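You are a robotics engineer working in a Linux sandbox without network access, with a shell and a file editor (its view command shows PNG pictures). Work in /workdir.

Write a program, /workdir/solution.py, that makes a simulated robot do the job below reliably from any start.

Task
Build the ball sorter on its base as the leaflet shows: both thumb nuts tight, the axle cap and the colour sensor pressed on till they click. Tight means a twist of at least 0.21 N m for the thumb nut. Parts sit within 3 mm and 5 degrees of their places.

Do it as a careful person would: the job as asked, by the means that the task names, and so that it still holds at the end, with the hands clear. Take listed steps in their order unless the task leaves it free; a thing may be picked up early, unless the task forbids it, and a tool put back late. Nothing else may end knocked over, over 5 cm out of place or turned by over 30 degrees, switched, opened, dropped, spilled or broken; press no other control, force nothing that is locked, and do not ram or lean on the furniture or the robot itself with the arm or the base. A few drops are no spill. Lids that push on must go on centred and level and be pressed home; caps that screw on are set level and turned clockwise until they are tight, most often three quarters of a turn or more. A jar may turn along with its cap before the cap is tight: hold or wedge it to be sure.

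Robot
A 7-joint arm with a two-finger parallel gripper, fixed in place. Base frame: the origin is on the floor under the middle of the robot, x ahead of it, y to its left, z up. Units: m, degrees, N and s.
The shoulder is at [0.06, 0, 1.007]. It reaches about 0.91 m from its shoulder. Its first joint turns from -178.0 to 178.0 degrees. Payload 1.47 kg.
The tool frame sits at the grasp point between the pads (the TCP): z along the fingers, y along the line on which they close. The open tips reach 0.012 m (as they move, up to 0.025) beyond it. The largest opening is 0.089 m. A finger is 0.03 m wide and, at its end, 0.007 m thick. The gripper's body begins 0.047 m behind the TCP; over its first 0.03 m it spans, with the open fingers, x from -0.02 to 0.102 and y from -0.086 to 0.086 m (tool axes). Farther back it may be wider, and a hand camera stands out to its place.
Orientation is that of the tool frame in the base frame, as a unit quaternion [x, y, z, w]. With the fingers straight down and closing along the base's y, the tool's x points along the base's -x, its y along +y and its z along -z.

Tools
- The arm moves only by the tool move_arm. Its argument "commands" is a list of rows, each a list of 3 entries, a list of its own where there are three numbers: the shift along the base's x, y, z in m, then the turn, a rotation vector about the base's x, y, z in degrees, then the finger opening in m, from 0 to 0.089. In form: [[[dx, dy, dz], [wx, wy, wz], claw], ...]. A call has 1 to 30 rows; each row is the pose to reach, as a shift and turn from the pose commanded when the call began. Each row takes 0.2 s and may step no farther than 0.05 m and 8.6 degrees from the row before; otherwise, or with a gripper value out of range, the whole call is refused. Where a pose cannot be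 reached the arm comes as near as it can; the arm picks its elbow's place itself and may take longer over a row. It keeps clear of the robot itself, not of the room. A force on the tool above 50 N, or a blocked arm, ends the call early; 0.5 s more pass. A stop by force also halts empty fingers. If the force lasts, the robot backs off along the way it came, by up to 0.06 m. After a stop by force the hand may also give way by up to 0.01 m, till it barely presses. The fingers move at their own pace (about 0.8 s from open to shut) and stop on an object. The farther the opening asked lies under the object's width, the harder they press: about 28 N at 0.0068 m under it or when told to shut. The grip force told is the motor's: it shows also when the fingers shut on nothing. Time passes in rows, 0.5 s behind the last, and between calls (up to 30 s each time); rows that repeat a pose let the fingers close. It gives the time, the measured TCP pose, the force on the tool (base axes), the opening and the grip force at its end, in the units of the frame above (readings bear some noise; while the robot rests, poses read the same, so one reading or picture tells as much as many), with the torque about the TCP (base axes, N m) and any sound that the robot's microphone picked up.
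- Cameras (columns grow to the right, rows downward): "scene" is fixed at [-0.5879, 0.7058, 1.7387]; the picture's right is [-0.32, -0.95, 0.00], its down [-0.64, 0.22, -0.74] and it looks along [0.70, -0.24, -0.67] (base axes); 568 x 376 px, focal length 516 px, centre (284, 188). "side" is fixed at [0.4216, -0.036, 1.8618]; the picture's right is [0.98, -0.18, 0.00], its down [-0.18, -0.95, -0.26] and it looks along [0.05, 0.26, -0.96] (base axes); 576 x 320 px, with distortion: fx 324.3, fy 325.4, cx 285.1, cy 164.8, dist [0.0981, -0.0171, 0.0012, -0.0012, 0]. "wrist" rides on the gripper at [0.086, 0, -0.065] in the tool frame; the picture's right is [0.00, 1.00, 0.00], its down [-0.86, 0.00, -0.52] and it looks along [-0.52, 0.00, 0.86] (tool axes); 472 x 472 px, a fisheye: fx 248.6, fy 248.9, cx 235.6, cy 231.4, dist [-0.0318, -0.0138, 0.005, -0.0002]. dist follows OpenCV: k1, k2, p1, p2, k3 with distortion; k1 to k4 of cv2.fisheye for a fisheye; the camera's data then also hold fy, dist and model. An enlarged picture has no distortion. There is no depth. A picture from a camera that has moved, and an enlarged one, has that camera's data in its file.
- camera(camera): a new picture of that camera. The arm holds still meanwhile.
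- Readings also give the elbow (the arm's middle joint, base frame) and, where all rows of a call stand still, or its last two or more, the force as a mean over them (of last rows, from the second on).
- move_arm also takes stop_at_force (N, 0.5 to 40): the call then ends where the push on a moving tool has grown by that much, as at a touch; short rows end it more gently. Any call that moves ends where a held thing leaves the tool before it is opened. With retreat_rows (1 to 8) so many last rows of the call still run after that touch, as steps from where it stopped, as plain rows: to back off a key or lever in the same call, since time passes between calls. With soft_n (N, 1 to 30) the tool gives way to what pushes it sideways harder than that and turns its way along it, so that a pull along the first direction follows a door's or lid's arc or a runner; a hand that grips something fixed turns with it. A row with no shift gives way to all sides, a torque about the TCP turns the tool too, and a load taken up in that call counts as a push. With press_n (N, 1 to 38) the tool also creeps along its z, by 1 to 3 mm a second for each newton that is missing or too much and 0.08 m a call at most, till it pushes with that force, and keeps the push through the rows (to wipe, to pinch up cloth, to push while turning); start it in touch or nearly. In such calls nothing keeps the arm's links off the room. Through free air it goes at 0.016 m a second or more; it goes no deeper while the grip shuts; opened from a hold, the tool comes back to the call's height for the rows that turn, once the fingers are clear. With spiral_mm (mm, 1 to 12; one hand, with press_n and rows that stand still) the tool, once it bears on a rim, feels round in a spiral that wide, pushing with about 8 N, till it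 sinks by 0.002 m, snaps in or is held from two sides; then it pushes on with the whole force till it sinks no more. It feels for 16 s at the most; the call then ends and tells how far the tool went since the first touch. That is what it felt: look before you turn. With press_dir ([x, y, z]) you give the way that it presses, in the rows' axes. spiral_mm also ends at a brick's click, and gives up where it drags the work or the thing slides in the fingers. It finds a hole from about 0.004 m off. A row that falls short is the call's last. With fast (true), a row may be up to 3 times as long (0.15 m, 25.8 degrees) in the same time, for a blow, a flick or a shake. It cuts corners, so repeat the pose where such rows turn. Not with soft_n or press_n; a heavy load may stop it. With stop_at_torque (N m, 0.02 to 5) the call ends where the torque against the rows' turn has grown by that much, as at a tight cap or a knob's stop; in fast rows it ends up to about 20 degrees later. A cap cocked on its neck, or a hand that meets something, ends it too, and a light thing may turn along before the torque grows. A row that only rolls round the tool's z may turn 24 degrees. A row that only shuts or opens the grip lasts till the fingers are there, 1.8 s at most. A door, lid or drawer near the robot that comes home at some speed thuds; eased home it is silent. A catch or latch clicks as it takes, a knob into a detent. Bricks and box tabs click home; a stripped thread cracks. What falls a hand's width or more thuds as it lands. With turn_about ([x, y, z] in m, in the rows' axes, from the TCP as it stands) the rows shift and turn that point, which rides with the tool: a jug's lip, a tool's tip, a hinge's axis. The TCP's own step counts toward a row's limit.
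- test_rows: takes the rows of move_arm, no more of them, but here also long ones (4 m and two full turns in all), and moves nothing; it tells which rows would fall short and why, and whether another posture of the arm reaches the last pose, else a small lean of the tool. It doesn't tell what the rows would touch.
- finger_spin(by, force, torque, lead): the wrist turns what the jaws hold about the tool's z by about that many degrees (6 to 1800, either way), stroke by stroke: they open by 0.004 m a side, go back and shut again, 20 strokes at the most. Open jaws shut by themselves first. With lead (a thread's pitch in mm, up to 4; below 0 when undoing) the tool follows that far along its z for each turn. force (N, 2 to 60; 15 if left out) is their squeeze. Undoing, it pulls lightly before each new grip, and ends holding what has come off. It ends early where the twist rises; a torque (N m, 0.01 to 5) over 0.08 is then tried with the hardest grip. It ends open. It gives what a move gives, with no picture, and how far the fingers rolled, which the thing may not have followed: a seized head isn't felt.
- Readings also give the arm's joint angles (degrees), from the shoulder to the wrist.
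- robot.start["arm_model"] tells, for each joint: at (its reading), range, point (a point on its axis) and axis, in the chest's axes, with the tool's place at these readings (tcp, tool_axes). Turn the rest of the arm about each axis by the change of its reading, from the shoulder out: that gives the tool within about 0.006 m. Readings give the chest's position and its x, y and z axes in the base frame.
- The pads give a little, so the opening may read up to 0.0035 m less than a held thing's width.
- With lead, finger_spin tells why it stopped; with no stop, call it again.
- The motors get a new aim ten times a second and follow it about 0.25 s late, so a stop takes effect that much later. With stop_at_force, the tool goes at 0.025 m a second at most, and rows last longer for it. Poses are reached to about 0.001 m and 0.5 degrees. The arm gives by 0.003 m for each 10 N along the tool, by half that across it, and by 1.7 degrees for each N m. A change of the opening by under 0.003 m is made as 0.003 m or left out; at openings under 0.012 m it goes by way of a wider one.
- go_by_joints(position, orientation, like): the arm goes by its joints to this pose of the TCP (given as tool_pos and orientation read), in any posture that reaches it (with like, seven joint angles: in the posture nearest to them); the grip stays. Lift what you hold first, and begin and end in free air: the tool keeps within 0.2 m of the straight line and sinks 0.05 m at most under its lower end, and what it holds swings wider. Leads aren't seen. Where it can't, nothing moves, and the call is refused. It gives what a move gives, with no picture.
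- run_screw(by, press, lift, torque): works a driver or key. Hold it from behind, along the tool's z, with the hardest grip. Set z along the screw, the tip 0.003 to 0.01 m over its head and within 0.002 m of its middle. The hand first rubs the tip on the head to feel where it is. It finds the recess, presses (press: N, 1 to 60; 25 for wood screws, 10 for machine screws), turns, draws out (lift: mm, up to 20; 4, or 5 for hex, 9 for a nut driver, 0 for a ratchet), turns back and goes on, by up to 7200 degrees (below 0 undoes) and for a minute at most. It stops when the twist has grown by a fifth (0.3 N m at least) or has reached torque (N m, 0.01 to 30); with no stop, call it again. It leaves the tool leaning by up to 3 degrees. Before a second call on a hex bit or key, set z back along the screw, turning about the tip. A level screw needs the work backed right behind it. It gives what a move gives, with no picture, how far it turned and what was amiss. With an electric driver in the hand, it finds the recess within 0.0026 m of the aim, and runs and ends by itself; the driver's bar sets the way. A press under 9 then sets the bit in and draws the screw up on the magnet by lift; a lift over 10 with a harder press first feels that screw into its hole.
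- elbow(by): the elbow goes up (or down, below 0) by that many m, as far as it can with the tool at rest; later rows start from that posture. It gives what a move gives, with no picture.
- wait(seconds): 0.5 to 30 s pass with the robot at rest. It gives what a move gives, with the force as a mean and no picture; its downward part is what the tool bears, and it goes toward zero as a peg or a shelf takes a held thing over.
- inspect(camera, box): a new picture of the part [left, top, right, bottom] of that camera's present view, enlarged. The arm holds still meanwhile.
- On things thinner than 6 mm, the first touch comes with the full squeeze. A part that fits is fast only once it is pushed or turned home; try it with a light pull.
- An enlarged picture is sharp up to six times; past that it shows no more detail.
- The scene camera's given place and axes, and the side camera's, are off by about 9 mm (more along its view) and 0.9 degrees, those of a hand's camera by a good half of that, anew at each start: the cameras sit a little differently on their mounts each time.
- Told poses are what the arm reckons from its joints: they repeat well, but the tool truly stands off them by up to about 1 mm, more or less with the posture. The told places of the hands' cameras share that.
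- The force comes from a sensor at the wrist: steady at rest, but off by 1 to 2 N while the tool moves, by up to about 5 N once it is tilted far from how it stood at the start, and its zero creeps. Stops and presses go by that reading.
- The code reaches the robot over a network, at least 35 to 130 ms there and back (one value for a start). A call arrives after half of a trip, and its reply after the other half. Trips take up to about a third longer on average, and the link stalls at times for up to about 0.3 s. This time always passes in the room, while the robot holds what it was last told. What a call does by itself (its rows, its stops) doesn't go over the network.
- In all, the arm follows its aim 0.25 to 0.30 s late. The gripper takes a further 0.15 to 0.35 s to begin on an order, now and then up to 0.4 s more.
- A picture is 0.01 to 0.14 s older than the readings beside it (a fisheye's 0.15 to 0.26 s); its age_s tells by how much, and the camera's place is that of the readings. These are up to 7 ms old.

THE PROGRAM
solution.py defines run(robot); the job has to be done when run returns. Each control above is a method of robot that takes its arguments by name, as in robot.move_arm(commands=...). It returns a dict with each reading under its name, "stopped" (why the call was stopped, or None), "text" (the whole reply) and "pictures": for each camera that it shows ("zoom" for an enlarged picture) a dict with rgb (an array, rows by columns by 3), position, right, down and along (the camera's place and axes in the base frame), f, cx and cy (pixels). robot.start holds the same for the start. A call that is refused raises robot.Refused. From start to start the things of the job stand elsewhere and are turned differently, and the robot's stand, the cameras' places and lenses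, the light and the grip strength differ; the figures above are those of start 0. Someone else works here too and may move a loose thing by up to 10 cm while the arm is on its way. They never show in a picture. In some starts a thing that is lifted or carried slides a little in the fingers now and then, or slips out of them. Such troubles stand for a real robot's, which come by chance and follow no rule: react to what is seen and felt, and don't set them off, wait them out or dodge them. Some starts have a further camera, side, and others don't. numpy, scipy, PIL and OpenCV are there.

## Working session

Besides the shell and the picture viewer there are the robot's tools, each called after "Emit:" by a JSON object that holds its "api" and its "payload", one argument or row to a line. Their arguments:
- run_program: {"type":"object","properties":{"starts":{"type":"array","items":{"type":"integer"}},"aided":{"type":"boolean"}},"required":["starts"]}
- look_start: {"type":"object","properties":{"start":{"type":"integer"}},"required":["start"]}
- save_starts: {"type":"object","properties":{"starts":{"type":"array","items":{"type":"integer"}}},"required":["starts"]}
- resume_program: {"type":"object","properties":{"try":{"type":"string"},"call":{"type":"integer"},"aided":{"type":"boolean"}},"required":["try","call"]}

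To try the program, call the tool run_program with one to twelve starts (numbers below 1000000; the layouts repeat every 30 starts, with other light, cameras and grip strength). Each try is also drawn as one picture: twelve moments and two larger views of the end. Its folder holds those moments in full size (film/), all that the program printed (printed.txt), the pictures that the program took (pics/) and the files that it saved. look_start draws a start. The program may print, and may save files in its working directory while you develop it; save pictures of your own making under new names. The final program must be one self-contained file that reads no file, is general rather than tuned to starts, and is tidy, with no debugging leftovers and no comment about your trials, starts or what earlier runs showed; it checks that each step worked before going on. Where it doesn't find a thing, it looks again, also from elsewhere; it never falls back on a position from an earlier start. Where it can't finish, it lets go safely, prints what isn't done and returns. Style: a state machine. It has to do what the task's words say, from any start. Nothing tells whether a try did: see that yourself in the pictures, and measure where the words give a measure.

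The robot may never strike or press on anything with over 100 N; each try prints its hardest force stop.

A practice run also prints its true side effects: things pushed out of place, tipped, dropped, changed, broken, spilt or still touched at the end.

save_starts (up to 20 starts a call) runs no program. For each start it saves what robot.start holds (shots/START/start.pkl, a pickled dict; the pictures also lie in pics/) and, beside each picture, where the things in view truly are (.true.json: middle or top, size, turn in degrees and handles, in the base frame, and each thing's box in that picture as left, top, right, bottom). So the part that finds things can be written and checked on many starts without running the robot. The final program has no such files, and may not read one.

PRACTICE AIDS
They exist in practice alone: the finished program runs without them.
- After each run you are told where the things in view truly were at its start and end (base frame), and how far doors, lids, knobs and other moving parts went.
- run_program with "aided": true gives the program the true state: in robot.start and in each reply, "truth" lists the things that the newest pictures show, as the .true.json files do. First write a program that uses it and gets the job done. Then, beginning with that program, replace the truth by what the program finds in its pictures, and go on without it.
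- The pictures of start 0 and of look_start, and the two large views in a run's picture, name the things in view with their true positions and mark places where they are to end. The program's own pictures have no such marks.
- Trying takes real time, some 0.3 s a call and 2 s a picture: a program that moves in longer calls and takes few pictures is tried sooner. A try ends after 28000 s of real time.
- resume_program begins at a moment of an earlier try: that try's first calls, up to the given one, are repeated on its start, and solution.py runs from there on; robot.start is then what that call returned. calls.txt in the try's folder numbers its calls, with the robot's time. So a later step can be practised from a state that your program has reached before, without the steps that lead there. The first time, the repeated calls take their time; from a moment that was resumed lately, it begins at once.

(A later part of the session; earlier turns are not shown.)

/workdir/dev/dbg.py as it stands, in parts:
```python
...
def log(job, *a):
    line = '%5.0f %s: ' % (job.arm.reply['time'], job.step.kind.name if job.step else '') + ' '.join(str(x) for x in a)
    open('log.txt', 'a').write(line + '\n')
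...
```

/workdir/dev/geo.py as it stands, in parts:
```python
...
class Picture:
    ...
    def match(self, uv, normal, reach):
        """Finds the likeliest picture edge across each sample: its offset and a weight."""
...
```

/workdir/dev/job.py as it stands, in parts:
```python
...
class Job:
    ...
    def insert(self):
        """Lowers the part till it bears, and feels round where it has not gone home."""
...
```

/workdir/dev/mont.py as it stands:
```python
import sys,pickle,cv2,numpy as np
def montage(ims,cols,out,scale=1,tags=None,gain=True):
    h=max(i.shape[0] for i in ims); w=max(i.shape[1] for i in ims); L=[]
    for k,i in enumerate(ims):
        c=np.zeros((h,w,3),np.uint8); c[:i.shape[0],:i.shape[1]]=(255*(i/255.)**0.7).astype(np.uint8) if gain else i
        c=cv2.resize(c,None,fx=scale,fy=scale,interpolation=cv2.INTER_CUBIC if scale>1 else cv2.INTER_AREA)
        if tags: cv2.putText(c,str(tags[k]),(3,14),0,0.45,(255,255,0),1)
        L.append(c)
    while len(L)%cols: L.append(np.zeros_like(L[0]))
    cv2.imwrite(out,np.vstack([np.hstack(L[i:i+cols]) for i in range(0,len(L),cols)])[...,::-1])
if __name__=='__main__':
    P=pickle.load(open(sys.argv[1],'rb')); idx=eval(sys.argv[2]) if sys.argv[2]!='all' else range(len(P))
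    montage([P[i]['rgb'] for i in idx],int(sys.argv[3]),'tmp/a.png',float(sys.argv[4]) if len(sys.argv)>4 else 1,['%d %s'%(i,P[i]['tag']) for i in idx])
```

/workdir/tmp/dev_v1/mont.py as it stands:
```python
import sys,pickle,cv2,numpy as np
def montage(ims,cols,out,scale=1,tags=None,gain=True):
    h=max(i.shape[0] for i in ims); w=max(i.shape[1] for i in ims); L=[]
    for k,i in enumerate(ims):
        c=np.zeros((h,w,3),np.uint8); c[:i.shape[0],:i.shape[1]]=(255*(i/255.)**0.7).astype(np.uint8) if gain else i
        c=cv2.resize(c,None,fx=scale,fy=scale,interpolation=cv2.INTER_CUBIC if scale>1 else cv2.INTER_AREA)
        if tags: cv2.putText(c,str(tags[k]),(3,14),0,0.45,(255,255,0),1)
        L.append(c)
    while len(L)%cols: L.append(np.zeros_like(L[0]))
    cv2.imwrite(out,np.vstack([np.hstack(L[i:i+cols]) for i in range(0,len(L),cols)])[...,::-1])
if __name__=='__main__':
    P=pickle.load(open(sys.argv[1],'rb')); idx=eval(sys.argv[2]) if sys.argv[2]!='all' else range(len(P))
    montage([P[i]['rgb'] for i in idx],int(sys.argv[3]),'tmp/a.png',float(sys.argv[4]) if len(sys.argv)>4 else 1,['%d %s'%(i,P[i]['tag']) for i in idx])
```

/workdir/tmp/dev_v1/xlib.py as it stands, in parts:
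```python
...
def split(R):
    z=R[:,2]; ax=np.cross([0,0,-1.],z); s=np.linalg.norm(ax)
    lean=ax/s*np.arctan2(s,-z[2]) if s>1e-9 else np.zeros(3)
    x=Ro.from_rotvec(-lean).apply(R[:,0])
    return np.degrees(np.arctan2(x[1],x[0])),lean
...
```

```bash
cd /workdir && for s in 13 10 28 7; do echo == $s; grep -E "axle cap" runs/020_start$s/log.txt | cut -c1-190; done; python3 - <<'EOF'
import sys,glob,cv2,os
sys.path.insert(0,'/workdir/dev')
from mont import montage
fs=[]
for s in (13,10,28,7,2,26): fs+=sorted(glob.glob(f'/workdir/runs/020_start{s}/dbg/*axlecap_held*.jpg'))
montage([cv2.imread(f)[...,::-1] for f in fs],4,'/workdir/tmp/a.png',0.8,[f.split('/')[-3][4:]+os.path.basename(f)[:3] for f in fs],gain=False)
EOF
```

```text
== 13
 1232 axle cap: at [ 0.288 -0.157  0.749] tilt 0  [('axle cap', 0.42)] 
 1232 axle cap: grasp axle cap direct w 20 cost 1.8 lean 0 roll 5
 1237 axle cap: pre (-0.2 -0.5 0.0 | 0.0 0.0 0.0) sup 0.46 J [-25.8, -18.5, -10.3, 167.1, -6.2, 31.5, -0.3]
 1247 axle cap: held (-0.7 0.4 -0.0 | 0.0 0.0 0.0) sup 0.37 
 1247 axle cap: slid? (-4.3 0.4 3.5 | 0.0 3.5 0.0) sup 0.52
 1250 axle cap: held (0.1 -0.0 -0.0 | -0.0 -0.0 0.0) sup 0.50 
 1256 axle cap: insert entry 10.0 (1.1 0.1 -5.8 | 0.2 -0.2 0.1) F [0.2, -0.1, 1.2] stopped in row 14: t base (-0.5 0.2 0.1 | 0.0 0.0 0.0) 0.74
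 1259 axle cap: push (2.1 -0.1 -4.7 | 0.2 0.3 0.1)
 1273 axle cap: press 15 (0.3 0.2 7.9 | 0.2 0.2 -0.1)
 1275 axle cap: press 25 (0.3 0.2 7.9 | 0.3 0.3 -0.1)
 1277 axle cap: press 36 (0.3 0.2 8.0 | 0.3 0.4 -0.1)
 1281 axle cap: verify (2.4 -0.2 0.0 | 0.0 0.0 -0.0) sup 0.16 
 1810 : review axle cap 70 0.08 0.21
== 10
 1059 axle cap: at [0.663 0.052 0.748] tilt 0  [('axle cap', 0.42)] 
 1059 axle cap: grasp axle cap direct w 20 cost 1.8 lean 0 roll -5
 1064 axle cap: pre (0.0 -0.4 0.0 | 0.0 0.0 0.0) sup 0.47 J [17.1, 37.8, -14.8, 93.3, 11.9, 50.4, -2.2]
 1073 axle cap: held (-1.7 0.1 0.0 | -0.0 0.0 -0.0) sup 0.35 
 1073 axle cap: slid? (-5.2 0.4 4.0 | 0.0 -3.5 0.0) sup 0.47
 1077 axle cap: held (-0.1 0.3 -0.0 | 0.0 0.0 0.0) sup 0.44 
 1083 axle cap: insert entry 10.0 (3.9 0.5 -1.3 | 0.0 0.6 -0.0) F [1.5, 1.1, 10.2]  base (0.1 -0.3 -0.0 | 0.0 0.0 0.0) 0.70
 1085 axle cap: push (5.3 0.1 2.1 | 0.1 0.9 -0.0)
 1100 axle cap: press 15 (1.2 -0.3 7.9 | -0.1 0.2 0.2)
 1102 axle cap: press 25 (1.8 -0.3 8.0 | -0.1 0.5 0.2)
 1104 axle cap: press 36 (2.6 -0.4 7.8 | -0.1 0.6 0.2)
 1107 axle cap: verify (2.3 0.7 0.0 | 0.0 0.0 -0.0) sup 0.16 
 1377 : review axle cap 52 0.04 0.13
== 28
 1094 axle cap: at [0.363 0.167 0.749] tilt 0  [('axle cap', 0.45)] 
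 1094 axle cap: grasp axle cap direct w 20 cost 1.8 lean 0 roll 1
 1098 axle cap: pre (0.4 0.2 0.0 | 0.0 0.0 0.0) sup 0.36 J [24.2, -4.6, 4.8, 153.8, 0.7, 31.0, -1.9]
 1107 axle cap: held (0.4 0.7 0.0 | -0.0 0.0 0.0) sup 0.38 
 1107 axle cap: slid? (-3.1 1.0 3.4 | 0.0 -2.8 0.0) sup 0.53
 1110 axle cap: held (0.0 -0.3 0.0 | -0.0 0.1 -0.0) sup 0.51 
 1116 axle cap: insert entry 10.0 (3.9 0.5 -1.7 | 0.0 0.9 -0.0) F [1.0, 1.8, 11.0]  base (-0.1 0.5 0.5 | 0.0 0.0 -0.0) 0.73
 1118 axle cap: push (4.2 -0.1 0.9 | -0.0 0.9 0.1)
 1132 axle cap: press 15 (0.9 -0.3 7.9 | -0.0 0.1 -0.0)
 1134 axle cap: press 25 (1.4 -0.2 8.0 | -0.2 0.3 -0.0)
 1137 axle cap: press 36 (1.7 -0.5 8.0 | -0.2 0.3 -0.0)
 1140 axle cap: verify (1.7 2.0 0.0 | 0.0 0.0 -0.0) sup 0.16 
 1165 axle cap: search [(array([0.574, 0.323, 0.83 ]), 2, True, 0.51)]
 1190 axle cap: at [0.573 0.323 0.829] tilt 1 free [('axle cap', 0.46)] 
 1190 axle cap: grasp axle cap direct w 20 cost 8.3 lean 15 roll -2
 1196 axle cap: pre (-0.5 -0.6 0.0 | -0.0 -0.0 0.0) sup 0.56 J [36.7, 47.2, -8.3, 59.6, 5.7, 88.6, -0.8]
 1204 axle cap: held (-0.7 0.5 -0.0 | -0.0 0.1 0.0) sup 0.51 
 1209 axle cap: insert entry 10.0 (-1.3 0.2 -7.3 | 0.0 0.3 -0.2) F [-1.5, -0.1, 1.0] stopped in row 13: t base (0.1 0.5 -0.1 | 0.0 0.0 -0.0) 0.73
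 1212 axle cap: push (-0.4 -0.1 -0.5 | 0.2 0.3 0.3)
 1227 axle cap: press 15 (1.0 0.6 -0.2 | -0.3 0.0 -0.3)
 1230 axle cap: verify (-0.2 0.2 0.0 | 0.0 0.0 0.0) sup 0.56 
 1387 : review axle cap 84 0.49 0.46
== 7
 1048 axle cap: at [0.709 0.302 0.748] tilt 0  [('axle cap', 0.4)] 
 1048 axle cap: grasp axle cap direct w 20 cost 3.1 lean 8 roll 5
 1052 axle cap: pre (-0.2 -0.2 0.0 | 0.0 0.0 0.0) sup 0.38 J [20.2, 54.4, 7.6, 64.8, -6.7, 53.4, -2.3]
 1061 axle cap: held (1.0 0.7 0.0 | 0.0 0.2 -0.0) sup 0.38 
 1061 axle cap: slid? (2.4 0.7 -0.0 | 0.0 -12.5 -0.0) sup 0.48
 1065 axle cap: held (0.1 -0.2 -0.0 | -0.0 0.1 0.0) sup 0.47 
 1070 axle cap: insert entry 10.0 (2.7 -0.1 -8.7 | -0.1 0.2 0.1) F [-0.9, 1.6, 0.7] stopped in row 11: t base (-0.1 -0.1 -0.7 | 0.0 0.0 0.0) 0.66
 1075 axle cap: spiral (0.5 0.1 -1.7 | 0.0 0.2 0.0)
 1078 axle cap: verify (-0.6 -0.0 0.0 | 0.0 0.0 -0.0) sup 0.58 
 1319 : review axle cap 69 0.42 0.42
```

View /workdir/tmp/a.png

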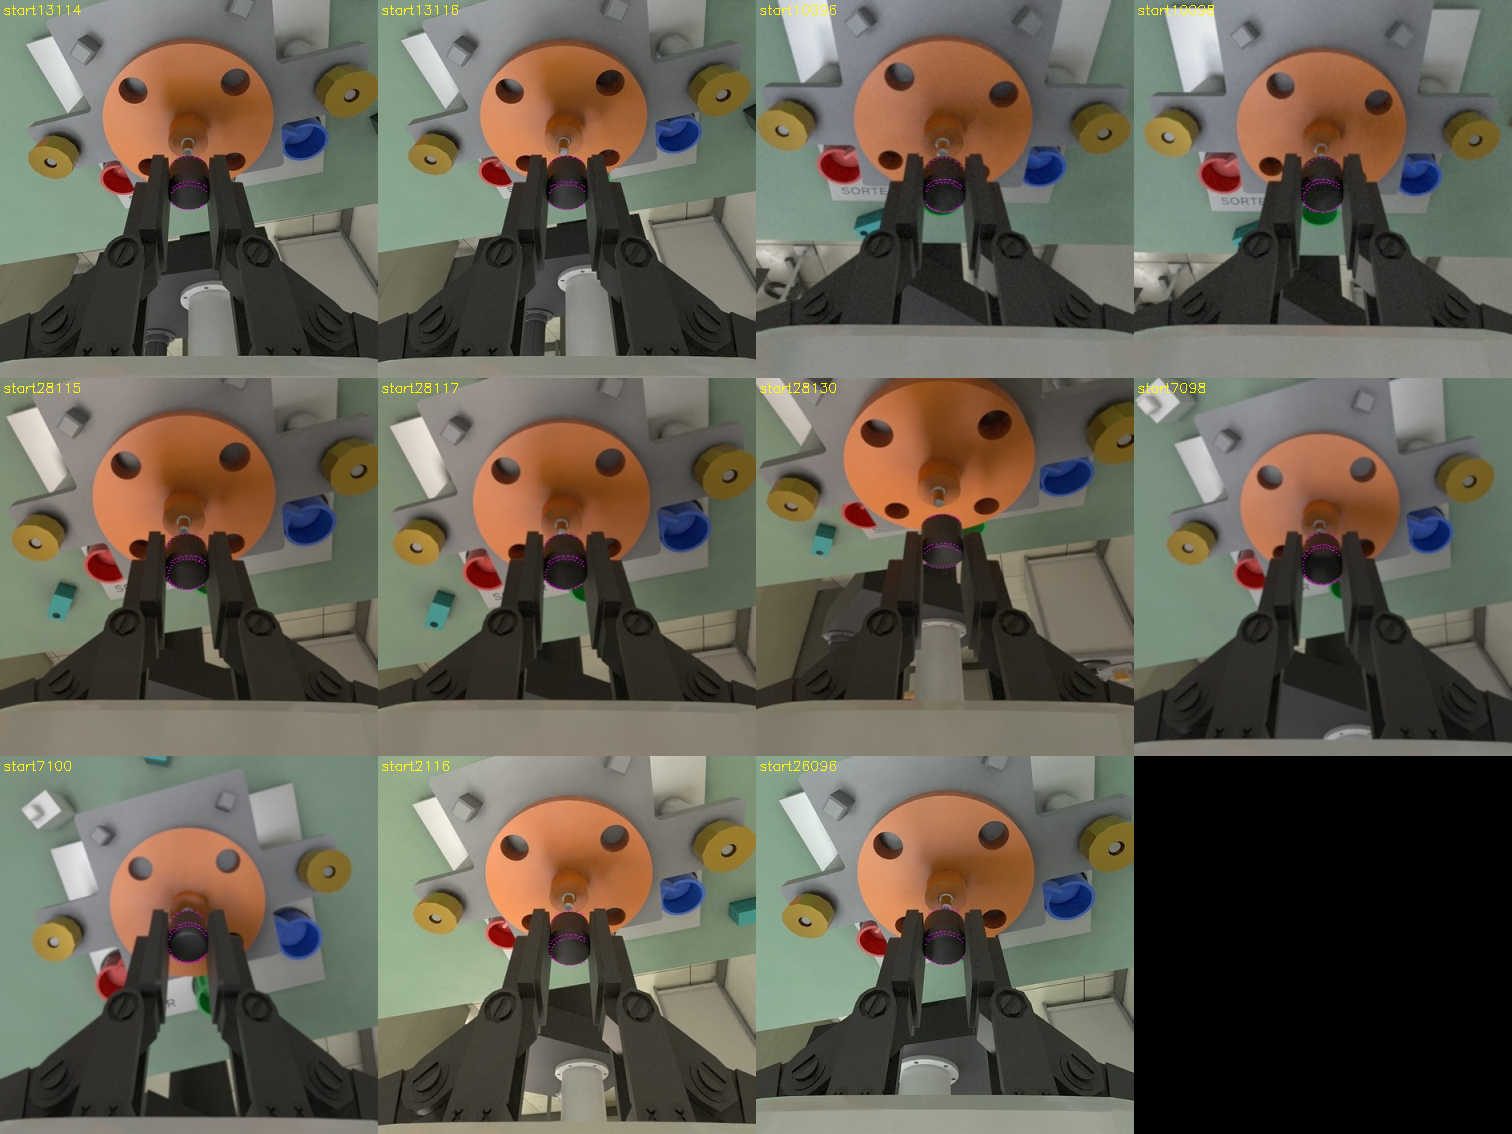

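```bash
cd /workdir && python3 - <<'EOF'
import re,glob,collections
D=collections.defaultdict(list)
for f in sorted(glob.glob('runs/020_*/log.txt')):
    for l in open(f):
        m=re.match(r'\s*(\d+) ([a-z ]+): held \((\S+) (\S+) (\S+) \| (\S+) (\S+) (\S+)\) sup (\S+) ?(?:TRUE d (\[.*\]) tilt (\S+))?',l)
        if m: D[m[2]].append('%s:%s,%s|%s|%s%s'%(f.split('start')[1][:2].strip('/'),m[3],m[4],m[7],m[9][1:],(' T'+m[10].replace(' ','')+m[11]) if m[10] else ''))
for k,v in D.items(): print(k,'  '.join(v))
EOF
```

```text
motor 10:-1.1,0.5|-0.3|.57 T[0.1,0.5,1.2]0  13:-0.9,0.5|-0.3|.64 T[1.8,0.8,1.4]0  2:-0.6,1.1|0.1|.63 T[-0.1,3.4,0.7]0  2:-0.4,1.2|-0.2|.64 T[0.3,3.1,1.0]0  26:-1.0,-0.1|-0.2|.61 T[1.1,-1.3,0.7]0  28:-0.5,0.9|-0.3|.62 T[0.7,1.9,0.6]0  7:-0.6,0.6|0.2|.59 T[0.5,2.4,0.7]0
large gear 10:0.2,0.3|-0.5|.48 T[-1.3,-0.6,0.0]0  13:-0.4,0.4|-0.1|.54 T[0.9,0.5,0.2]0  2:0.4,1.1|-0.2|.55 T[-1.1,1.6,0.5]0  26:-0.6,-0.1|-0.3|.51 T[0.6,-0.9,0.8]0  28:0.8,0.7|-0.2|.49 T[0.8,1.2,0.4]0  7:-0.4,0.5|0.0|.44 T[0.6,0.8,1.0]0
small gear 10:0.3,0.6|0.1|.51 T[-1.4,-0.1,0.2]0  13:-0.2,0.4|-0.1|.56 T[0.9,0.5,0.5]0  2:-0.1,1.1|-0.0|.52 T[-0.5,2.5,1.3]0  26:-0.3,-0.0|-0.1|.60 T[-0.2,-1.7,0.8]0  28:0.1,0.8|0.0|.47 T[0.7,1.5,0.4]0  7:-0.0,0.3|0.0|.40 T[1.0,1.1,1.5]1
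red chute 10:0.8,0.5|0.1|.69 T[-1.3,-1.0,0.1]0  13:-1.4,0.3|-0.2|.81 T[0.0,-0.4,-0.3]0  2:-1.6,1.1|-0.8|.74 T[-0.7,1.9,1.3]0  26:-1.5,-0.1|-0.3|.78 T[0.7,-1.7,0.9]0  28:-0.0,0.7|-0.3|.65 T[0.8,1.2,0.6]1  7:-0.4,0.5|-0.0|.66 T[0.6,0.8,1.8]0
green chute 10:-0.6,0.6|0.1|.71 T[-0.8,0.1,1.0]0  13:-0.9,0.4|-0.4|.80 T[0.5,0.7,0.4]0  2:-0.6,1.2|-0.3|.71 T[-0.5,2.2,1.4]0  26:-1.4,-0.1|-0.1|.78 T[-0.2,-0.8,1.4]1  28:-2.4,1.0|-0.6|.35 T[0.5,1.0,-1.3]4  28:0.0,0.0|-0.0|.56 T[0.1,0.2,-0.1]0  7:-1.4,0.7|-0.4|.27 T[0.9,2.4,1.4]0  7:-0.9,0.5|-0.0|.67 T[0.8,1.1,1.5]0
blue chute 10:-0.9,0.5|-0.2|.62 T[-0.8,-1.1,1.2]0  13:-1.2,0.3|-0.4|.69 T[0.9,0.3,0.6]0  2:0.1,1.0|-0.5|.74 T[-0.9,2.1,1.0]0  26:-0.8,-0.1|-0.3|.79 T[-0.2,-0.7,0.9]0  28:0.1,0.5|0.1|.46 T[0.7,0.2,-1.7]4  28:0.0,-0.0|0.2|.48 T[0.5,0.0,-2.3]4  28:-0.0,0.0|-0.1|.74 T[0.2,0.6,0.5]0  7:-0.2,0.6|-0.1|.59 T[0.4,0.3,1.3]1
red cup 10:-0.3,0.6|0.4|.63 T[-0.9,-0.5,1.1]0  13:-1.1,0.4|-0.2|.75 T[1.2,0.5,0.4]0  2:-0.8,1.1|-0.2|.79 T[0.0,2.5,1.1]0  26:0.0,-0.1|-0.3|.74 T[0.4,-1.7,0.8]0  28:-0.8,0.6|-0.4|.67 T[1.3,1.3,1.0]0  7:-1.8,0.6|0.0|.67 T[1.5,1.4,1.5]0
green cup 10:-0.5,0.6|-0.5|.61 T[-0.6,0.4,0.8]0  13:-0.6,0.4|-0.1|.66 T[1.3,0.5,0.4]0  2:-0.7,1.1|-0.3|.73 T[-0.5,2.5,1.0]0  26:0.4,-0.1|-0.2|.66 T[0.2,-1.1,0.7]1  28:-0.7,0.5|0.1|.61 T[0.4,0.7,0.2]0  7:-1.8,0.5|-0.4|.58 T[0.7,1.7,0.4]0
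blue cup 10:-0.2,0.6|0.6|.60 T[-1.5,0.5,0.7]0  13:-0.6,0.4|0.1|.77 T[1.2,1.3,0.7]1  2:-1.0,1.1|-0.3|.78 T[-1.0,2.7,0.5]0  26:0.5,-0.1|-0.0|.67 T[-0.4,-2.3,0.9]1  28:-1.5,0.6|-0.1|.67 T[1.0,0.4,0.3]0  7:-0.9,0.5|0.1|.66 T[-0.5,1.3,1.4]0
pillar 10:0.5,0.6|-0.3|.68 T[-1.3,-0.1,-0.1]0  10:-0.5,0.6|-0.3|.65 T[-1.0,-1.2,-0.0]0  13:-0.5,0.4|-0.2|.82 T[0.7,0.8,0.3]0  13:0.0,0.4|-0.1|.81 T[0.9,1.6,0.3]180  2:-0.1,1.0|0.0|.82 T[-1.1,1.8,0.8]0  2:-0.2,1.1|-0.1|.75 T[-0.9,2.5,0.6]0  26:-0.5,-0.2|-0.1|.79 T[0.1,-1.1,0.4]0  26:-0.4,-0.2|-0.1|.77 T[0.0,-1.1,0.5]0  28:0.2,0.7|-0.1|.73 T[0.8,1.0,0.7]0  28:0.1,0.5|0.1|.70 T[0.7,0.6,-0.2]0  7:-0.0,0.6|-0.3|.70 T[0.2,1.4,0.2]0  7:0.2,0.3|-0.0|.72 T[-0.0,1.4,1.4]0
deck plate 10:-0.1,0.6|0.2|.57 T[-2.1,-0.5,0.4]1  13:-0.3,0.5|0.6|.58 T[2.0,0.2,-0.9]0  2:-0.5,0.7|-0.8|.71 T[-0.9,2.5,0.4]1  26:-1.3,-0.1|-0.2|.69 T[0.6,-1.5,0.9]0  28:0.9,0.2|-0.3|.58 T[0.8,0.6,-0.5]1  7:0.4,-0.0|-0.4|.52 T[-0.4,0.9,0.2]0
thumb nut 10:-0.9,0.8|0.0|.61  10:-0.8,0.5|0.0|.57  13:-0.5,0.4|0.4|.78  13:-1.0,0.5|0.4|.77  2:-0.9,1.2|0.3|.73  2:0.2,1.2|0.1|.74  26:-0.0,-0.0|0.3|.76  26:1.1,-0.0|0.3|.68  28:0.0,0.8|0.2|.61  28:-1.2,0.8|0.2|.70  7:-0.5,0.8|-0.0|.56  7:-0.9,0.9|0.2|.59
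pocket disc 10:-0.2,0.6|-0.1|.83 T[-1.2,-0.2,0.9]0  13:-0.2,0.4|-0.2|.86 T[0.4,0.8,0.7]1  2:0.4,1.2|0.1|.74 T[-1.5,2.5,0.6]0  26:-0.4,-0.1|-0.1|.89 T[-0.2,-1.6,0.8]0  28:0.2,0.7|0.0|.80 T[0.4,0.5,0.4]0  7:0.2,0.6|0.1|.81 T[0.1,0.8,1.0]0
axle cap 10:-1.7,0.1|0.0|.35  10:-0.1,0.3|0.0|.44  13:-0.7,0.4|0.0|.37  13:0.1,-0.0|-0.0|.50  2:-0.4,1.4|0.1|.51  26:1.8,0.1|-0.0|.45  28:0.4,0.7|0.0|.38  28:0.0,-0.3|0.1|.51  28:-0.7,0.5|0.1|.51  7:1.0,0.7|0.2|.38  7:0.1,-0.2|0.1|.47
sensor bracket 10:-0.5,0.5|0.2|.60 T[-1.6,-0.1,0.9]0  13:-0.2,0.3|0.3|.65 T[1.4,0.9,0.9]0  13:-0.0,0.0|0.1|.64 T[1.7,0.8,0.3]0  13:0.0,-0.0|-0.1|.72 T[0.8,0.9,-0.1]1  13:-1.3,0.4|0.1|.69 T[0.7,0.6,0.6]0  13:0.1,0.0|0.1|.69 T[1.0,0.3,0.5]1  13:-0.0,0.0|-0.0|.72 T[0.9,0.8,-0.2]0  13:-0.7,0.4|0.0|.64 T[1.5,1.0,0.4]0  13:0.0,0.0|0.0|.64 T[1.7,1.1,0.7]0  13:0.0,-0.0|-0.1|.70 T[1.2,0.9,-0.2]0  13:1.1,0.4|-0.5|.52 T[-0.3,1.4,0.0]3  2:-1.4,1.0|-0.3|.67 T[-0.1,3.0,0.6]0  26:0.5,-0.1|0.0|.70 T[-1.3,-2.0,0.3]0  28:-1.1,0.5|0.2|.65 T[0.5,0.7,0.2]0  7:-0.1,0.5|0.3|.63 T[-0.4,0.8,0.7]1
colour sensor 10:-0.8,0.8|0.2|.64  13:-1.1,0.3|-0.2|.77  2:-0.2,1.1|0.5|.67  26:-1.1,-0.1|0.2|.72  28:-0.5,0.7|0.1|.74  7:-0.2,1.4|-0.0|.44
feed tube 10:-1.0,0.7|0.4|.72 T[-1.7,-0.2,1.1]1  13:-0.5,0.3|0.1|.75 T[1.0,1.5,0.7]0  2:-1.5,1.0|-0.4|.78 T[-0.9,2.2,0.1]0  26:0.4,0.1|-0.0|.67 T[0.7,-2.5,1.1]0  28:-2.2,0.5|-0.7|.39 T[-0.8,0.9,0.0]3  7:-1.0,0.5|0.3|.70 T[0.2,2.0,1.1]0
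hopper 10:0.2,0.7|-0.3|.67 T[-0.8,-0.7,0.3]1  13:-0.7,0.4|-0.3|.74 T[1.0,0.2,0.3]0  2:1.2,1.1|-0.5|.64 T[-1.4,2.2,0.5]1  2:0.3,0.9|-0.0|.68 T[-0.7,2.0,0.8]1  26:0.9,-0.1|-0.2|.71 T[0.2,-0.9,0.4]0  28:0.3,0.8|-0.3|.63 T[0.7,1.2,-0.2]0  7:0.8,0.6|-0.1|.63 T[-0.5,1.2,0.5]0  7:0.0,-1.2|0.7|.37 T[-2.5,-2.6,-3.1]5  7:0.0,-0.0|0.1|.68 T[0.1,0.5,0.5]0
```

```bash
cd /workdir && sed -n '/motor/p' runs/020_start2/log.txt | cut -c1-220; echo; grep -E "deck plate|sensor bracket" runs/020_start13/log.txt | head -24 | cut -c1-200; echo;  grep -E "colour sensor" runs/020_start10/log.txt | cut -c1-200
```

```text
  114 motor: at [0.201 0.593 0.762] tilt 0  [('motor', 0.48)] TRUE d [-1.2, 1.5, 0.9] tilt 0
  114 motor: grasp motor direct w 32 cost 1.6 lean 0 roll 15
  120 motor: pre (0.2 -0.3 0.0 | 0.0 0.0 0.3) sup 0.54 J [49.3, 40.9, 35.3, 90.0, -26.6, 57.8, 0.6]
  131 motor: held (-0.6 1.1 0.0 | -0.0 0.1 0.1) sup 0.63 TRUE d [-0.1, 3.4, 0.7] tilt 0
  135 motor: insert entry 7.5 (-0.5 0.3 -5.5 | -0.1 0.2 -0.0) F [0.1, 0.0, -0.7] stopped in row 12: t base (0.2 -0.5 0.4 | 0.0 0.0 0.1) 0.75
  153 motor: spiral (-3.1 1.0 0.9 | 0.4 0.2 -0.2)
  156 motor: verify (-1.9 -4.5 0.0 | 0.0 0.0 0.4) sup 0.34 TRUE d [0.4, 3.5, 2.4] tilt 14
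  182 motor: search [(array([0.589, 0.34 , 0.772]), 178, True, 0.44)]
  208 motor: at [0.589 0.34  0.772] tilt 175 free [('motor', 0.29)] TRUE d [-1.9, 0.3, 6.4] tilt 14
  208 motor: grasp motor  w 32 cost 26.2 lean 26 roll -69
  212 motor: pre (1.5 5.1 -0.4 | 0.0 0.1 1.4) sup 0.26 J [19.7, 46.1, 4.6, 71.5, 22.0, 72.5, 59.8]
  228 motor: laid motor tilt 90 lean 60 (0.2 0.0 0.0 | -0.3 0.1 0.3) 
  253 motor: at [0.102 0.549 0.755] tilt 90  [('motor', 0.46)] TRUE d [-0.4, 0.5, 0.7] tilt 90
  253 motor: grasp motor  w 32 cost 7.2 lean 30 roll 75
  269 motor: pre (0.0 -0.1 0.2 | 0.4 -0.0 -0.0) sup 0.50 J [94.9, 31.2, 2.3, 101.1, -35.0, 60.9, -54.6]
  282 motor: laid motor tilt 0 lean 60 (0.9 0.2 -0.5 | -0.0 -0.3 -0.0) 
  298 motor: unwind [37.7, 32.1, 67.5, 108.4, -40.4, 64.0, -75.9]
  310 motor: at [0.083 0.547 0.762] tilt 0  [('motor', 0.4)] TRUE d [-1.3, 1.5, 0.9] tilt 0
  310 motor: grasp motor direct w 32 cost 1.6 lean 0 roll 0
  326 motor: pre (0.6 0.1 0.0 | 0.0 0.0 -0.3) sup 0.53 J [75.6, 24.8, 13.2, 108.6, -7.5, 47.4, 4.6]
  339 motor: held (-0.4 1.2 0.0 | -0.0 -0.2 0.0) sup 0.64 TRUE d [0.3, 3.1, 1.0] tilt 0
  344 motor: insert entry 7.5 (0.2 0.2 0.5 | -0.2 -0.1 0.2) F [-0.2, -0.4, 0.4] stopped in row 16: t base (-0.4 -1.1 -1.0 | 0.0 0.0 -0.1) 0.74
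  347 motor: verify (0.2 1.1 0.0 | 0.0 0.0 0.2) sup 0.65 TRUE d [-1.7, 1.9, -0.1] tilt 0
 1489 : review motor 0 0.00 0.00

  655 deck plate: at [ 0.596 -0.412  0.765] tilt 0 free [('deck plate', 0.56)] TRUE d [1.2, 0.7, -0.3] tilt 0
  655 deck plate: grasp deck plate direct w 44 cost 3.0 lean 0 roll 45
  663 deck plate: pre (0.0 -1.3 0.0 | -0.0 -0.0 -0.3) sup 0.59 J [-20.5, 42.5, -30.3, 86.2, 24.3, 58.1, -59.5]
  674 deck plate: held (-0.3 0.5 -0.1 | -0.1 0.6 0.1) sup 0.58 TRUE d [2.0, 0.2, -0.9] tilt 0
  679 deck plate: insert entry 47.0 (0.2 -1.0 -23.5 | 0.1 0.4 0.2) F [-0.2, 0.5, 0.5] stopped in row 15: t base (0.0 0.0 0.0 | 0.0 0.0 0.0) 0.00
  687 deck plate: spiral (-0.7 1.2 0.8 | 0.3 -0.1 0.1)
  690 deck plate: verify (0.7 -0.1 0.0 | 0.0 0.0 0.1) sup 0.72 TRUE d [1.6, 0.2, -0.4] tilt 0
 1319 sensor bracket: at [ 0.629 -0.21   0.76 ] tilt 0  [('sensor bracket', 0.58)] TRUE d [0.1, 0.8, 0.1] tilt 0
 1319 sensor bracket: grasp sensor bracket direct w 22 cost 2.4 lean 0 roll 27
 1324 sensor bracket: pre (0.3 0.3 0.0 | 0.0 0.0 -0.1) sup 0.67 J [-9.0, 35.9, -13.9, 92.1, 10.1, 53.4, -32.9]
 1334 sensor bracket: held (-0.2 0.3 -0.0 | -0.0 0.3 -0.0) sup 0.65 TRUE d [1.4, 0.9, 0.9] tilt 0
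 1339 sensor bracket: insert entry 15.0 (1.0 -0.7 -17.0 | 0.2 0.1 0.1) F [0.6, 0.1, 0.6] stopped in row 9: th base (0.0 0.0 -0.5 | 0.0 0.0 0.0) 0.66
 1353 sensor bracket: spiral (-1.2 0.2 -6.3 | 1.0 0.8 0.1)
 1354 sensor bracket: held (-0.0 0.0 -0.0 | 0.0 0.1 -0.0) sup 0.64 TRUE d [1.7, 0.8, 0.3] tilt 0
 1354 sensor bracket: slid? (0.6 0.0 -0.7 | 0.0 0.0 -0.0) sup 0.69
 1360 sensor bracket: insert entry 15.0 (0.3 -0.4 -7.5 | 0.3 0.3 -0.0) F [0.1, 0.3, 0.8] stopped in row 14: t base (-0.1 -0.0 -0.2 | 0.0 0.0 -0.0) 0.66
 1377 sensor bracket: spiral (-1.2 1.8 -6.2 | 4.1 2.1 0.1)
 1379 sensor bracket: held (0.0 -0.0 0.0 | 0.0 -0.1 -0.0) sup 0.72 TRUE d [0.8, 0.9, -0.1] tilt 1
 1379 sensor bracket: slid? (-0.0 -0.0 0.0 | 0.0 -0.1 -0.0) sup 0.72
 1385 sensor bracket: insert entry 15.0 (0.5 -0.3 -7.3 | 0.5 0.2 -0.2) F [0.1, 0.2, 1.0] stopped in row 13: t base (-0.2 -0.1 0.1 | 0.0 0.0 -0.0) 0.67
 1402 sensor bracket: spiral (-0.3 1.5 -6.6 | 2.6 1.6 -1.1)
 1410 sensor bracket: laid sensor bracket tilt 0 lean 0 (0.3 -0.4 -0.7 | 0.1 -0.2 -0.1) 
 1422 sensor bracket: at [0.566 0.189 0.76 ] tilt 0  [('sensor bracket', 0.68)] TRUE d [-0.3, 0.5, 0.1] tilt 0
 1422 sensor bracket: grasp sensor bracket direct w 22 cost 2.7 lean 0 roll -90

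 1174 colour sensor: at [0.251 0.341 0.749] tilt 0  [('colour sensor', 0.72)] 
 1174 colour sensor: grasp colour sensor direct w 22 cost 2.2 lean 0 roll -78
 1180 colour sensor: pre (0.3 -0.4 0.0 | 0.0 0.0 -0.0) sup 0.76 J [35.1, 3.1, 24.4, 144.5, -2.4, 32.8, 80.3]
 1191 colour sensor: held (-0.8 0.8 -0.0 | 0.0 0.2 -0.0) sup 0.64 
 1197 colour sensor: insert entry 10.0 (-0.2 -0.5 -7.1 | -0.2 -0.1 -0.1) F [-0.7, 0.2, 0.8] stopped in row 13: t base (-0.6 -0.6 -0.6 | 0.0 0.0 -0.0) 0.66
 1200 colour sensor: push (0.2 -1.1 -7.5 | -0.2 0.0 0.0)
 1215 colour sensor: press 15 (0.6 1.9 -0.1 | 0.1 0.3 -0.1)
 1217 colour sensor: press 25 (1.1 2.6 0.2 | -0.0 0.5 -0.3)
 1219 colour sensor: press 36 (1.4 3.2 0.3 | -0.1 0.7 -0.3)
 1223 colour sensor: verify (4.7 -0.3 0.0 | 0.0 0.0 0.3) sup 0.20 
 1377 : review colour sensor 183 0.20 0.26
```

```bash
cd /workdir && grep -E "green chute|hopper" runs/020_start7/log.txt | cut -c1-200; echo; grep -E "chute|green cup|pillar|feed" runs/020_start28/log.txt | grep -v "red chute" | cut -c1-200; grep -h "hopper: \(insert\|verify\|at\|search\)" runs/020_start{2,10,13,26,28}/log.txt | cut -c1-200
```

```text
  261 green chute: at [0.224 0.697 0.768] tilt 0  [('green chute', 0.57)] TRUE d [0.0, 0.9, 0.8] tilt 0
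  261 green chute: grasp green chute direct w 24 cost 4.2 lean 16 roll 94
  269 green chute: pre (0.3 0.2 0.0 | 0.0 0.0 -0.0) sup 0.76 J [71.2, 64.1, 28.1, 43.1, -42.0, 78.9, -82.4]
  282 green chute: held (-1.4 0.7 -0.0 | 0.0 -0.4 0.1) sup 0.27 TRUE d [0.9, 2.4, 1.4] tilt 0
  282 green chute: slid? (-7.2 3.4 5.2 | -0.0 11.8 0.1) sup 0.40
  291 green chute: laid green chute tilt 0 lean 28 (-0.4 0.3 -0.8 | 0.0 0.1 0.0) 
  303 green chute: at [0.098 0.548 0.768] tilt 0  [('green chute', 0.62)] TRUE d [-0.5, 0.5, 0.8] tilt 0
  303 green chute: grasp green chute direct w 24 cost 2.2 lean 8 roll 93
  311 green chute: pre (-0.2 0.2 0.0 | 0.0 0.0 -0.1) sup 0.71 J [38.3, 35.1, 51.8, 106.3, -24.0, 53.0, -76.2]
  324 green chute: held (-0.9 0.5 0.0 | -0.0 -0.0 -0.3) sup 0.67 TRUE d [0.8, 1.1, 1.5] tilt 0
  330 green chute: insert entry 15.0 (0.5 0.4 0.3 | 0.0 -0.1 0.2) F [-0.2, 0.7, 0.0] stopped in row 19: t base (-0.4 0.8 0.2 | 0.0 0.0 0.0) 0.64
  333 green chute: verify (-0.3 -0.2 0.0 | 0.0 0.0 -0.1) sup 0.61 TRUE d [0.6, 1.8, 1.2] tilt 0
 1214 hopper: at [0.457 0.715 0.76 ] tilt 0  [('hopper', 0.67)] TRUE d [-0.2, 1.1, 0.8] tilt 0
 1214 hopper: grasp hopper direct w 55 cost 6.3 lean 32 roll -1
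 1219 hopper: pre (0.2 0.2 0.0 | 0.0 0.0 0.0) sup 0.64 J [54.5, 61.8, 11.4, 58.0, -17.2, 29.6, 9.7]
 1229 hopper: held (0.8 0.6 -0.0 | 0.0 -0.1 0.0) sup 0.63 TRUE d [-0.5, 1.2, 0.5] tilt 0
 1235 hopper: insert entry 12.0 (0.1 -0.4 -0.3 | -0.1 -0.1 0.1) F [-0.6, 1.6, 1.5]  base (0.0 0.0 -0.3 | 0.0 0.0 -0.0) 0.66
 1238 hopper: verify (2.5 -3.7 0.0 | 0.0 0.0 0.0) sup 0.54 TRUE d [-0.1, 1.6, 0.0] tilt 4
 1262 hopper: search [(array([0.526, 0.387, 0.882]), 3, True, 0.35)]
 1288 hopper: at [0.526 0.387 0.879] tilt 4 free [('hopper', 0.3)] TRUE d [0.9, 1.2, -2.8] tilt 4
 1288 hopper: grasp hopper direct w 55 cost 1.9 lean 4 roll -5
 1294 hopper: pre (1.8 3.8 0.2 | -0.0 0.0 0.0) sup 0.26 J [59.2, 32.6, -28.8, 78.7, 18.2, 75.3, -5.5]
 1302 hopper: held (0.0 -1.2 0.0 | -0.0 0.7 0.0) sup 0.37 TRUE d [-2.5, -2.6, -3.1] tilt 5
 1302 hopper: slid? (-4.5 0.5 4.0 | 0.1 4.9 0.0) sup 0.68
 1306 hopper: held (0.0 -0.0 0.0 | 0.1 0.1 -0.0) sup 0.68 TRUE d [0.1, 0.5, 0.5] tilt 0
 1312 hopper: insert entry 12.0 (0.0 0.2 -1.8 | -0.2 0.3 0.0) F [-0.6, 0.3, 3.6]  base (0.2 -0.4 -0.8 | 0.0 0.0 -0.1) 0.61
 1315 hopper: verify (2.0 -1.8 0.0 | 0.0 0.0 0.0) sup 0.41 TRUE d [-1.5, 1.0, -0.6] tilt 4
 1319 : review green chute 71 0.43 0.43
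 1319 : review hopper 301 0.20 0.59

  261 green chute: at [0.304 0.719 0.769] tilt 0  [('green chute', 0.55)] TRUE d [1.1, 1.3, 0.1] tilt 0
  261 green chute: grasp green chute direct w 24 cost 4.6 lean 16 roll -137
  269 green chute: pre (0.7 -0.0 0.0 | 0.0 0.0 0.1) sup 0.61 J [72.4, 61.2, -9.4, 47.3, 21.3, 61.3, 130.0]
  283 green chute: held (-2.4 1.0 -0.0 | 0.0 -0.6 0.2) sup 0.35 TRUE d [0.5, 1.0, -1.3] tilt 4
  283 green chute: slid? (-0.7 0.6 0.5 | -0.0 -3.6 -0.1) sup 0.49
  285 green chute: held (0.0 0.0 -0.0 | -0.0 -0.0 -0.0) sup 0.56 TRUE d [0.1, 0.2, -0.1] tilt 0
  291 green chute: insert entry 15.0 (0.8 0.0 -0.9 | -0.0 0.0 0.0) F [0.4, 0.5, 1.0] stopped in row 20: t base (-0.0 0.1 -0.1 | 0.0 0.0 0.0) 0.59
  294 green chute: verify (-0.1 -0.4 0.0 | 0.0 0.0 -0.2) sup 0.72 TRUE d [-0.3, 1.1, -0.1] tilt 0
  303 blue chute: at [0.304 0.56  0.769] tilt 0  [('blue chute', 0.64)] TRUE d [0.6, 1.6, 0.1] tilt 0
  303 blue chute: grasp blue chute direct w 24 cost 3.1 lean 0 roll -56
  309 blue chute: pre (-0.1 0.7 0.0 | 0.0 0.0 -0.0) sup 0.69 J [67.8, 34.5, -1.6, 90.0, 1.0, 55.6, 55.6]
  321 blue chute: held (0.1 0.5 -0.0 | -0.0 0.1 -0.0) sup 0.46 TRUE d [0.7, 0.2, -1.7] tilt 4
  325 blue chute: insert entry 15.0 (-0.3 -0.1 -18.9 | -0.0 -0.0 -0.3) F [-0.7, -0.4, 0.3] stopped in row 7: th base (-0.1 -0.3 -0.7 | 0.0 0.0 -0.1) 0.67
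  329 blue chute: spiral (-2.4 -0.1 -3.6 | -0.4 -2.2 0.3)
  331 blue chute: held (0.0 -0.0 0.0 | -0.0 0.2 -0.0) sup 0.48 TRUE d [0.5, 0.0, -2.3] tilt 4
  331 blue chute: slid? (-0.6 0.1 2.6 | 0.0 4.1 0.1) sup 0.69
  334 blue chute: held (-0.0 0.0 0.0 | 0.0 -0.1 -0.0) sup 0.74 TRUE d [0.2, 0.6, 0.5] tilt 0
  334 blue chute: slid? (-0.3 0.0 0.3 | 0.0 -0.4 -0.0) sup 0.75
  338 blue chute: insert entry 15.0 (-0.1 -1.2 -15.0 | 0.1 -0.2 0.2) F [-0.2, -0.3, 0.9] stopped in row 10: t base (0.3 -0.2 0.3 | 0.0 0.0 -0.0) 0.66
  342 blue chute: spiral (-2.2 -0.2 0.0 | -0.2 -0.9 -0.0)
  345 blue chute: verify (-0.4 0.1 0.0 | 0.0 0.0 0.0) sup 0.65 TRUE d [0.7, 0.6, 0.2] tilt 0
  389 green cup: at [ 0.656 -0.132  0.754] tilt 0  [('green cup', 0.68)] TRUE d [0.4, 1.2, 0.1] tilt 0
  389 green cup: grasp green cup direct w 44 cost 1.4 lean 0 roll -2
  394 green cup: pre (5.3 1.1 0.0 | 0.0 0.0 0.0) sup 0.02 J [9.5, 40.2, -27.8, 91.1, 21.8, 54.0, -10.6]
  400 green cup: not there
  407 green cup: at [ 0.612 -0.091  0.754] tilt 0  [('green cup', 0.68)] TRUE d [0.1, 0.3, 0.1] tilt 0
  407 green cup: grasp green cup direct w 44 cost 1.4 lean 0 roll -6
  412 green cup: pre (-0.2 -0.0 0.0 | 0.0 0.0 0.0) sup 0.68 J [20.7, 32.8, -34.1, 105.2, 23.6, 49.3, -9.9]
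  423 green cup: held (-0.7 0.5 0.0 | 0.0 0.1 0.0) sup 0.61 TRUE d [0.4, 0.7, 0.2] tilt 0
  430 green cup: insert entry 41.8 (-0.1 -0.3 -0.0 | 0.1 0.2 0.0) F [-0.9, -0.3, 1.2] stopped in row 25: t base (0.4 0.1 0.5 | 0.0 0.0 -0.1) 0.66
  433 green cup: verify (0.4 -0.6 0.0 | 0.0 0.0 0.0) sup 0.75 TRUE d [0.5, 0.9, 0.1] tilt 0
  473 pillar: not there
  480 pillar: at [0.184 0.336 0.771] tilt 0  [('pillar', 0.46)] TRUE d [0.1, 0.7, 0.1] tilt 0
  480 pillar: grasp pillar direct w 24 cost 1.1 lean 0 roll 5
  485 pillar: pre (-0.1 -0.1 0.0 | 0.0 0.0 0.0) sup 0.57 J [55.2, -10.2, 14.7, 149.5, 4.1, 40.5, -8.4]
  494 pillar: held (0.2 0.7 0.0 | -0.0 -0.1 0.0) sup 0.73 TRUE d [0.8, 1.0, 0.7] tilt 0
  504 pillar: insert entry 85.5 (0.2 -0.3 0.0 | -0.1 0.0 0.1) F [-1.6, -0.3, 1.4] stopped in row 8: th base (0.9 -0.2 -0.3 | 0.0 0.0 0.0) 0.61
  508 pillar: verify (0.6 0.1 0.0 | 0.0 0.0 0.0) sup 0.64 TRUE d [0.7, 0.5, 0.4] tilt 0
  515 pillar: not there
  541 pillar: search [(array([0.227, 0.25 , 0.771]), 180, False, 0.33)]
  566 pillar: at [0.227 0.25  0.771] tilt 0  [('pillar', 0.35)] TRUE d [0.1, 0.8, 0.1] tilt 0
  566 pillar: grasp pillar direct w 24 cost 1.1 lean 0 roll 4
  576 pillar: pre (0.3 0.0 0.0 | 0.0 0.0 0.0) sup 0.59 J [49.3, -22.0, 7.6, 160.2, 4.0, 41.7, -6.6]
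  586 pillar: held (0.1 0.5 0.0 | -0.0 0.1 0.0) sup 0.70 TRUE d [0.7, 0.6, -0.2] tilt 0
  597 pillar: insert entry 85.5 (0.3 -0.4 -0.2 | 0.2 0.1 0.1) F [-1.6, 0.5, 1.1] stopped in row 8: th base (0.0 -0.7 0.1 | 0.0 0.0 0.0) 0.65
  600 pillar: verify (0.3 -0.3 0.0 | 0.0 0.0 -0.0) sup 0.73 TRUE d [0.3, 1.3, 0.3] tilt 0
 1323 feed tube: at [ 0.801 -0.052  0.763] tilt 0  [('feed tube', 0.5)] TRUE d [-0.0, 1.5, 0.1] tilt 0
 1323 feed tube: grasp feed tube direct w 24 cost 6.0 lean 8 roll -42
 1328 feed tube: pre (0.3 -0.2 0.0 | 0.0 0.0 -0.0) sup 0.59 J [7.6, 64.2, -21.6, 43.9, 15.1, 68.1, 36.0]
 1341 feed tube: held (-2.2 0.5 -0.0 | 0.0 -0.7 -0.0) sup 0.39 TRUE d [-0.8, 0.9, 0.0] tilt 3
 1341 feed tube: slid? (-1.7 0.5 -0.5 | 0.0 -2.5 -0.0) sup 0.44
 1348 feed tube: insert entry 15.0 (-1.3 2.2 0.4 | -0.7 0.2 0.3) F [0.5, -2.7, 9.5]  base (0.5 -0.3 -0.4 | 0.0 0.0 0.1) 0.71
 1352 feed tube: verify (-0.3 0.1 0.0 | 0.0 0.0 3.1) sup 0.65 TRUE d [-0.2, -0.1, -0.5] tilt 0
 1387 : review green chute 76 0.46 0.46
 1387 : review blue chute 73 0.56 0.58
 1387 : review green cup 126 0.64 0.65
 1387 : review pillar 0 0.00 0.00
 1387 : review pillar 8 0.18 0.26
 1387 : review feed tube 115 0.49 0.59
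 1389 hopper: at [0.546 0.656 0.76 ] tilt 0  [('hopper', 0.61)] TRUE d [-2.1, 1.9, 0.7] tilt 0
 1409 hopper: insert entry 12.0 (0.1 0.3 -0.2 | 0.0 -0.1 -0.2) F [2.1, 1.3, -1.0]  base (1.3 -1.1 0.1 | 0.0 0.0 -0.1) 0.76
 1412 hopper: verify (0.2 -5.5 0.0 | 0.0 0.0 0.0) sup 0.49 TRUE d [-0.6, 3.6, -1.9] tilt 4
 1435 hopper: search [(array([0.562, 0.349, 0.875]), 4, True, 0.36)]
 1461 hopper: at [0.562 0.348 0.875] tilt 4 free [('hopper', 0.61)] TRUE d [-0.6, 1.6, -0.3] tilt 4
 1482 hopper: insert entry 12.0 (0.5 -0.0 -0.4 | 0.1 -0.0 -0.1) F [1.7, 1.2, -0.6]  base (-1.3 0.1 -0.2 | 0.0 0.0 0.1) 0.69
 1485 hopper: verify (-1.0 -1.1 0.0 | 0.0 0.0 0.0) sup 0.71 TRUE d [-1.6, 2.1, -0.7] tilt 1
 1297 hopper: at [0.26  0.747 0.76 ] tilt 0  [('hopper', 0.63)] TRUE d [-1.1, 0.9, 1.0] tilt 0
 1316 hopper: insert entry 12.0 (0.3 -0.6 -1.0 | -0.2 -0.0 0.0) F [0.6, 0.5, 1.4]  base (0.7 0.0 -0.2 | 0.0 0.0 0.0) 0.64
 1319 hopper: verify (1.5 -3.5 0.0 | 0.0 0.0 -0.0) sup 0.56 TRUE d [-1.4, 0.8, 0.3] tilt 3
 1344 hopper: search [(array([0.457, 0.46 , 0.875]), 2, True, 0.64)]
 1371 hopper: at [0.458 0.46  0.875] tilt 3 free [('hopper', 0.63)] TRUE d [-1.5, -0.3, 0.8] tilt 3
 1371 hopper: verify (0.5 -0.4 0.0 | -0.0 -0.0 -0.0) sup 0.72 TRUE d [-1.6, -0.0, 0.3] tilt 3
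 1780 hopper: at [ 0.675 -0.022  0.761] tilt 0  [('hopper', 0.74)] TRUE d [0.3, 1.2, 0.1] tilt 0
 1802 hopper: insert entry 12.0 (0.4 0.3 -0.3 | 0.1 0.1 -0.0) F [1.0, 0.5, -0.3]  base (0.3 -0.4 0.1 | 0.0 0.0 -0.0) 0.66
 1805 hopper: verify (0.1 -2.4 0.0 | 0.0 0.0 -0.0) sup 0.53 TRUE d [0.4, 1.2, -0.9] tilt 3
 1205 hopper: at [0.578 0.175 0.761] tilt 0  [('hopper', 0.79)] TRUE d [0.9, -1.0, 0.5] tilt 0
 1224 hopper: insert entry 12.0 (0.2 0.3 -1.0 | 0.0 0.2 -0.2) F [1.1, 0.0, 1.3]  base (1.0 0.6 -0.1 | 0.0 0.0 0.1) 0.68
 1227 hopper: verify (-1.0 -1.5 0.0 | 0.0 0.0 0.0) sup 0.57 TRUE d [-0.5, -1.0, -0.7] tilt 2
 1360 hopper: at [0.382 0.612 0.761] tilt 0  [('hopper', 0.54)] TRUE d [0.2, 0.9, 0.1] tilt 0
 1379 hopper: insert entry 12.0 (-0.2 0.6 0.3 | 0.1 0.2 -0.2) F [-1.5, -0.4, 0.5]  base (0.5 -0.8 -0.5 | 0.0 0.0 0.0) 0.63
 1382 hopper: verify (1.4 -1.5 0.0 | 0.0 0.0 -0.0) sup 0.73 TRUE d [0.1, 0.7, -1.1] tilt 1
```

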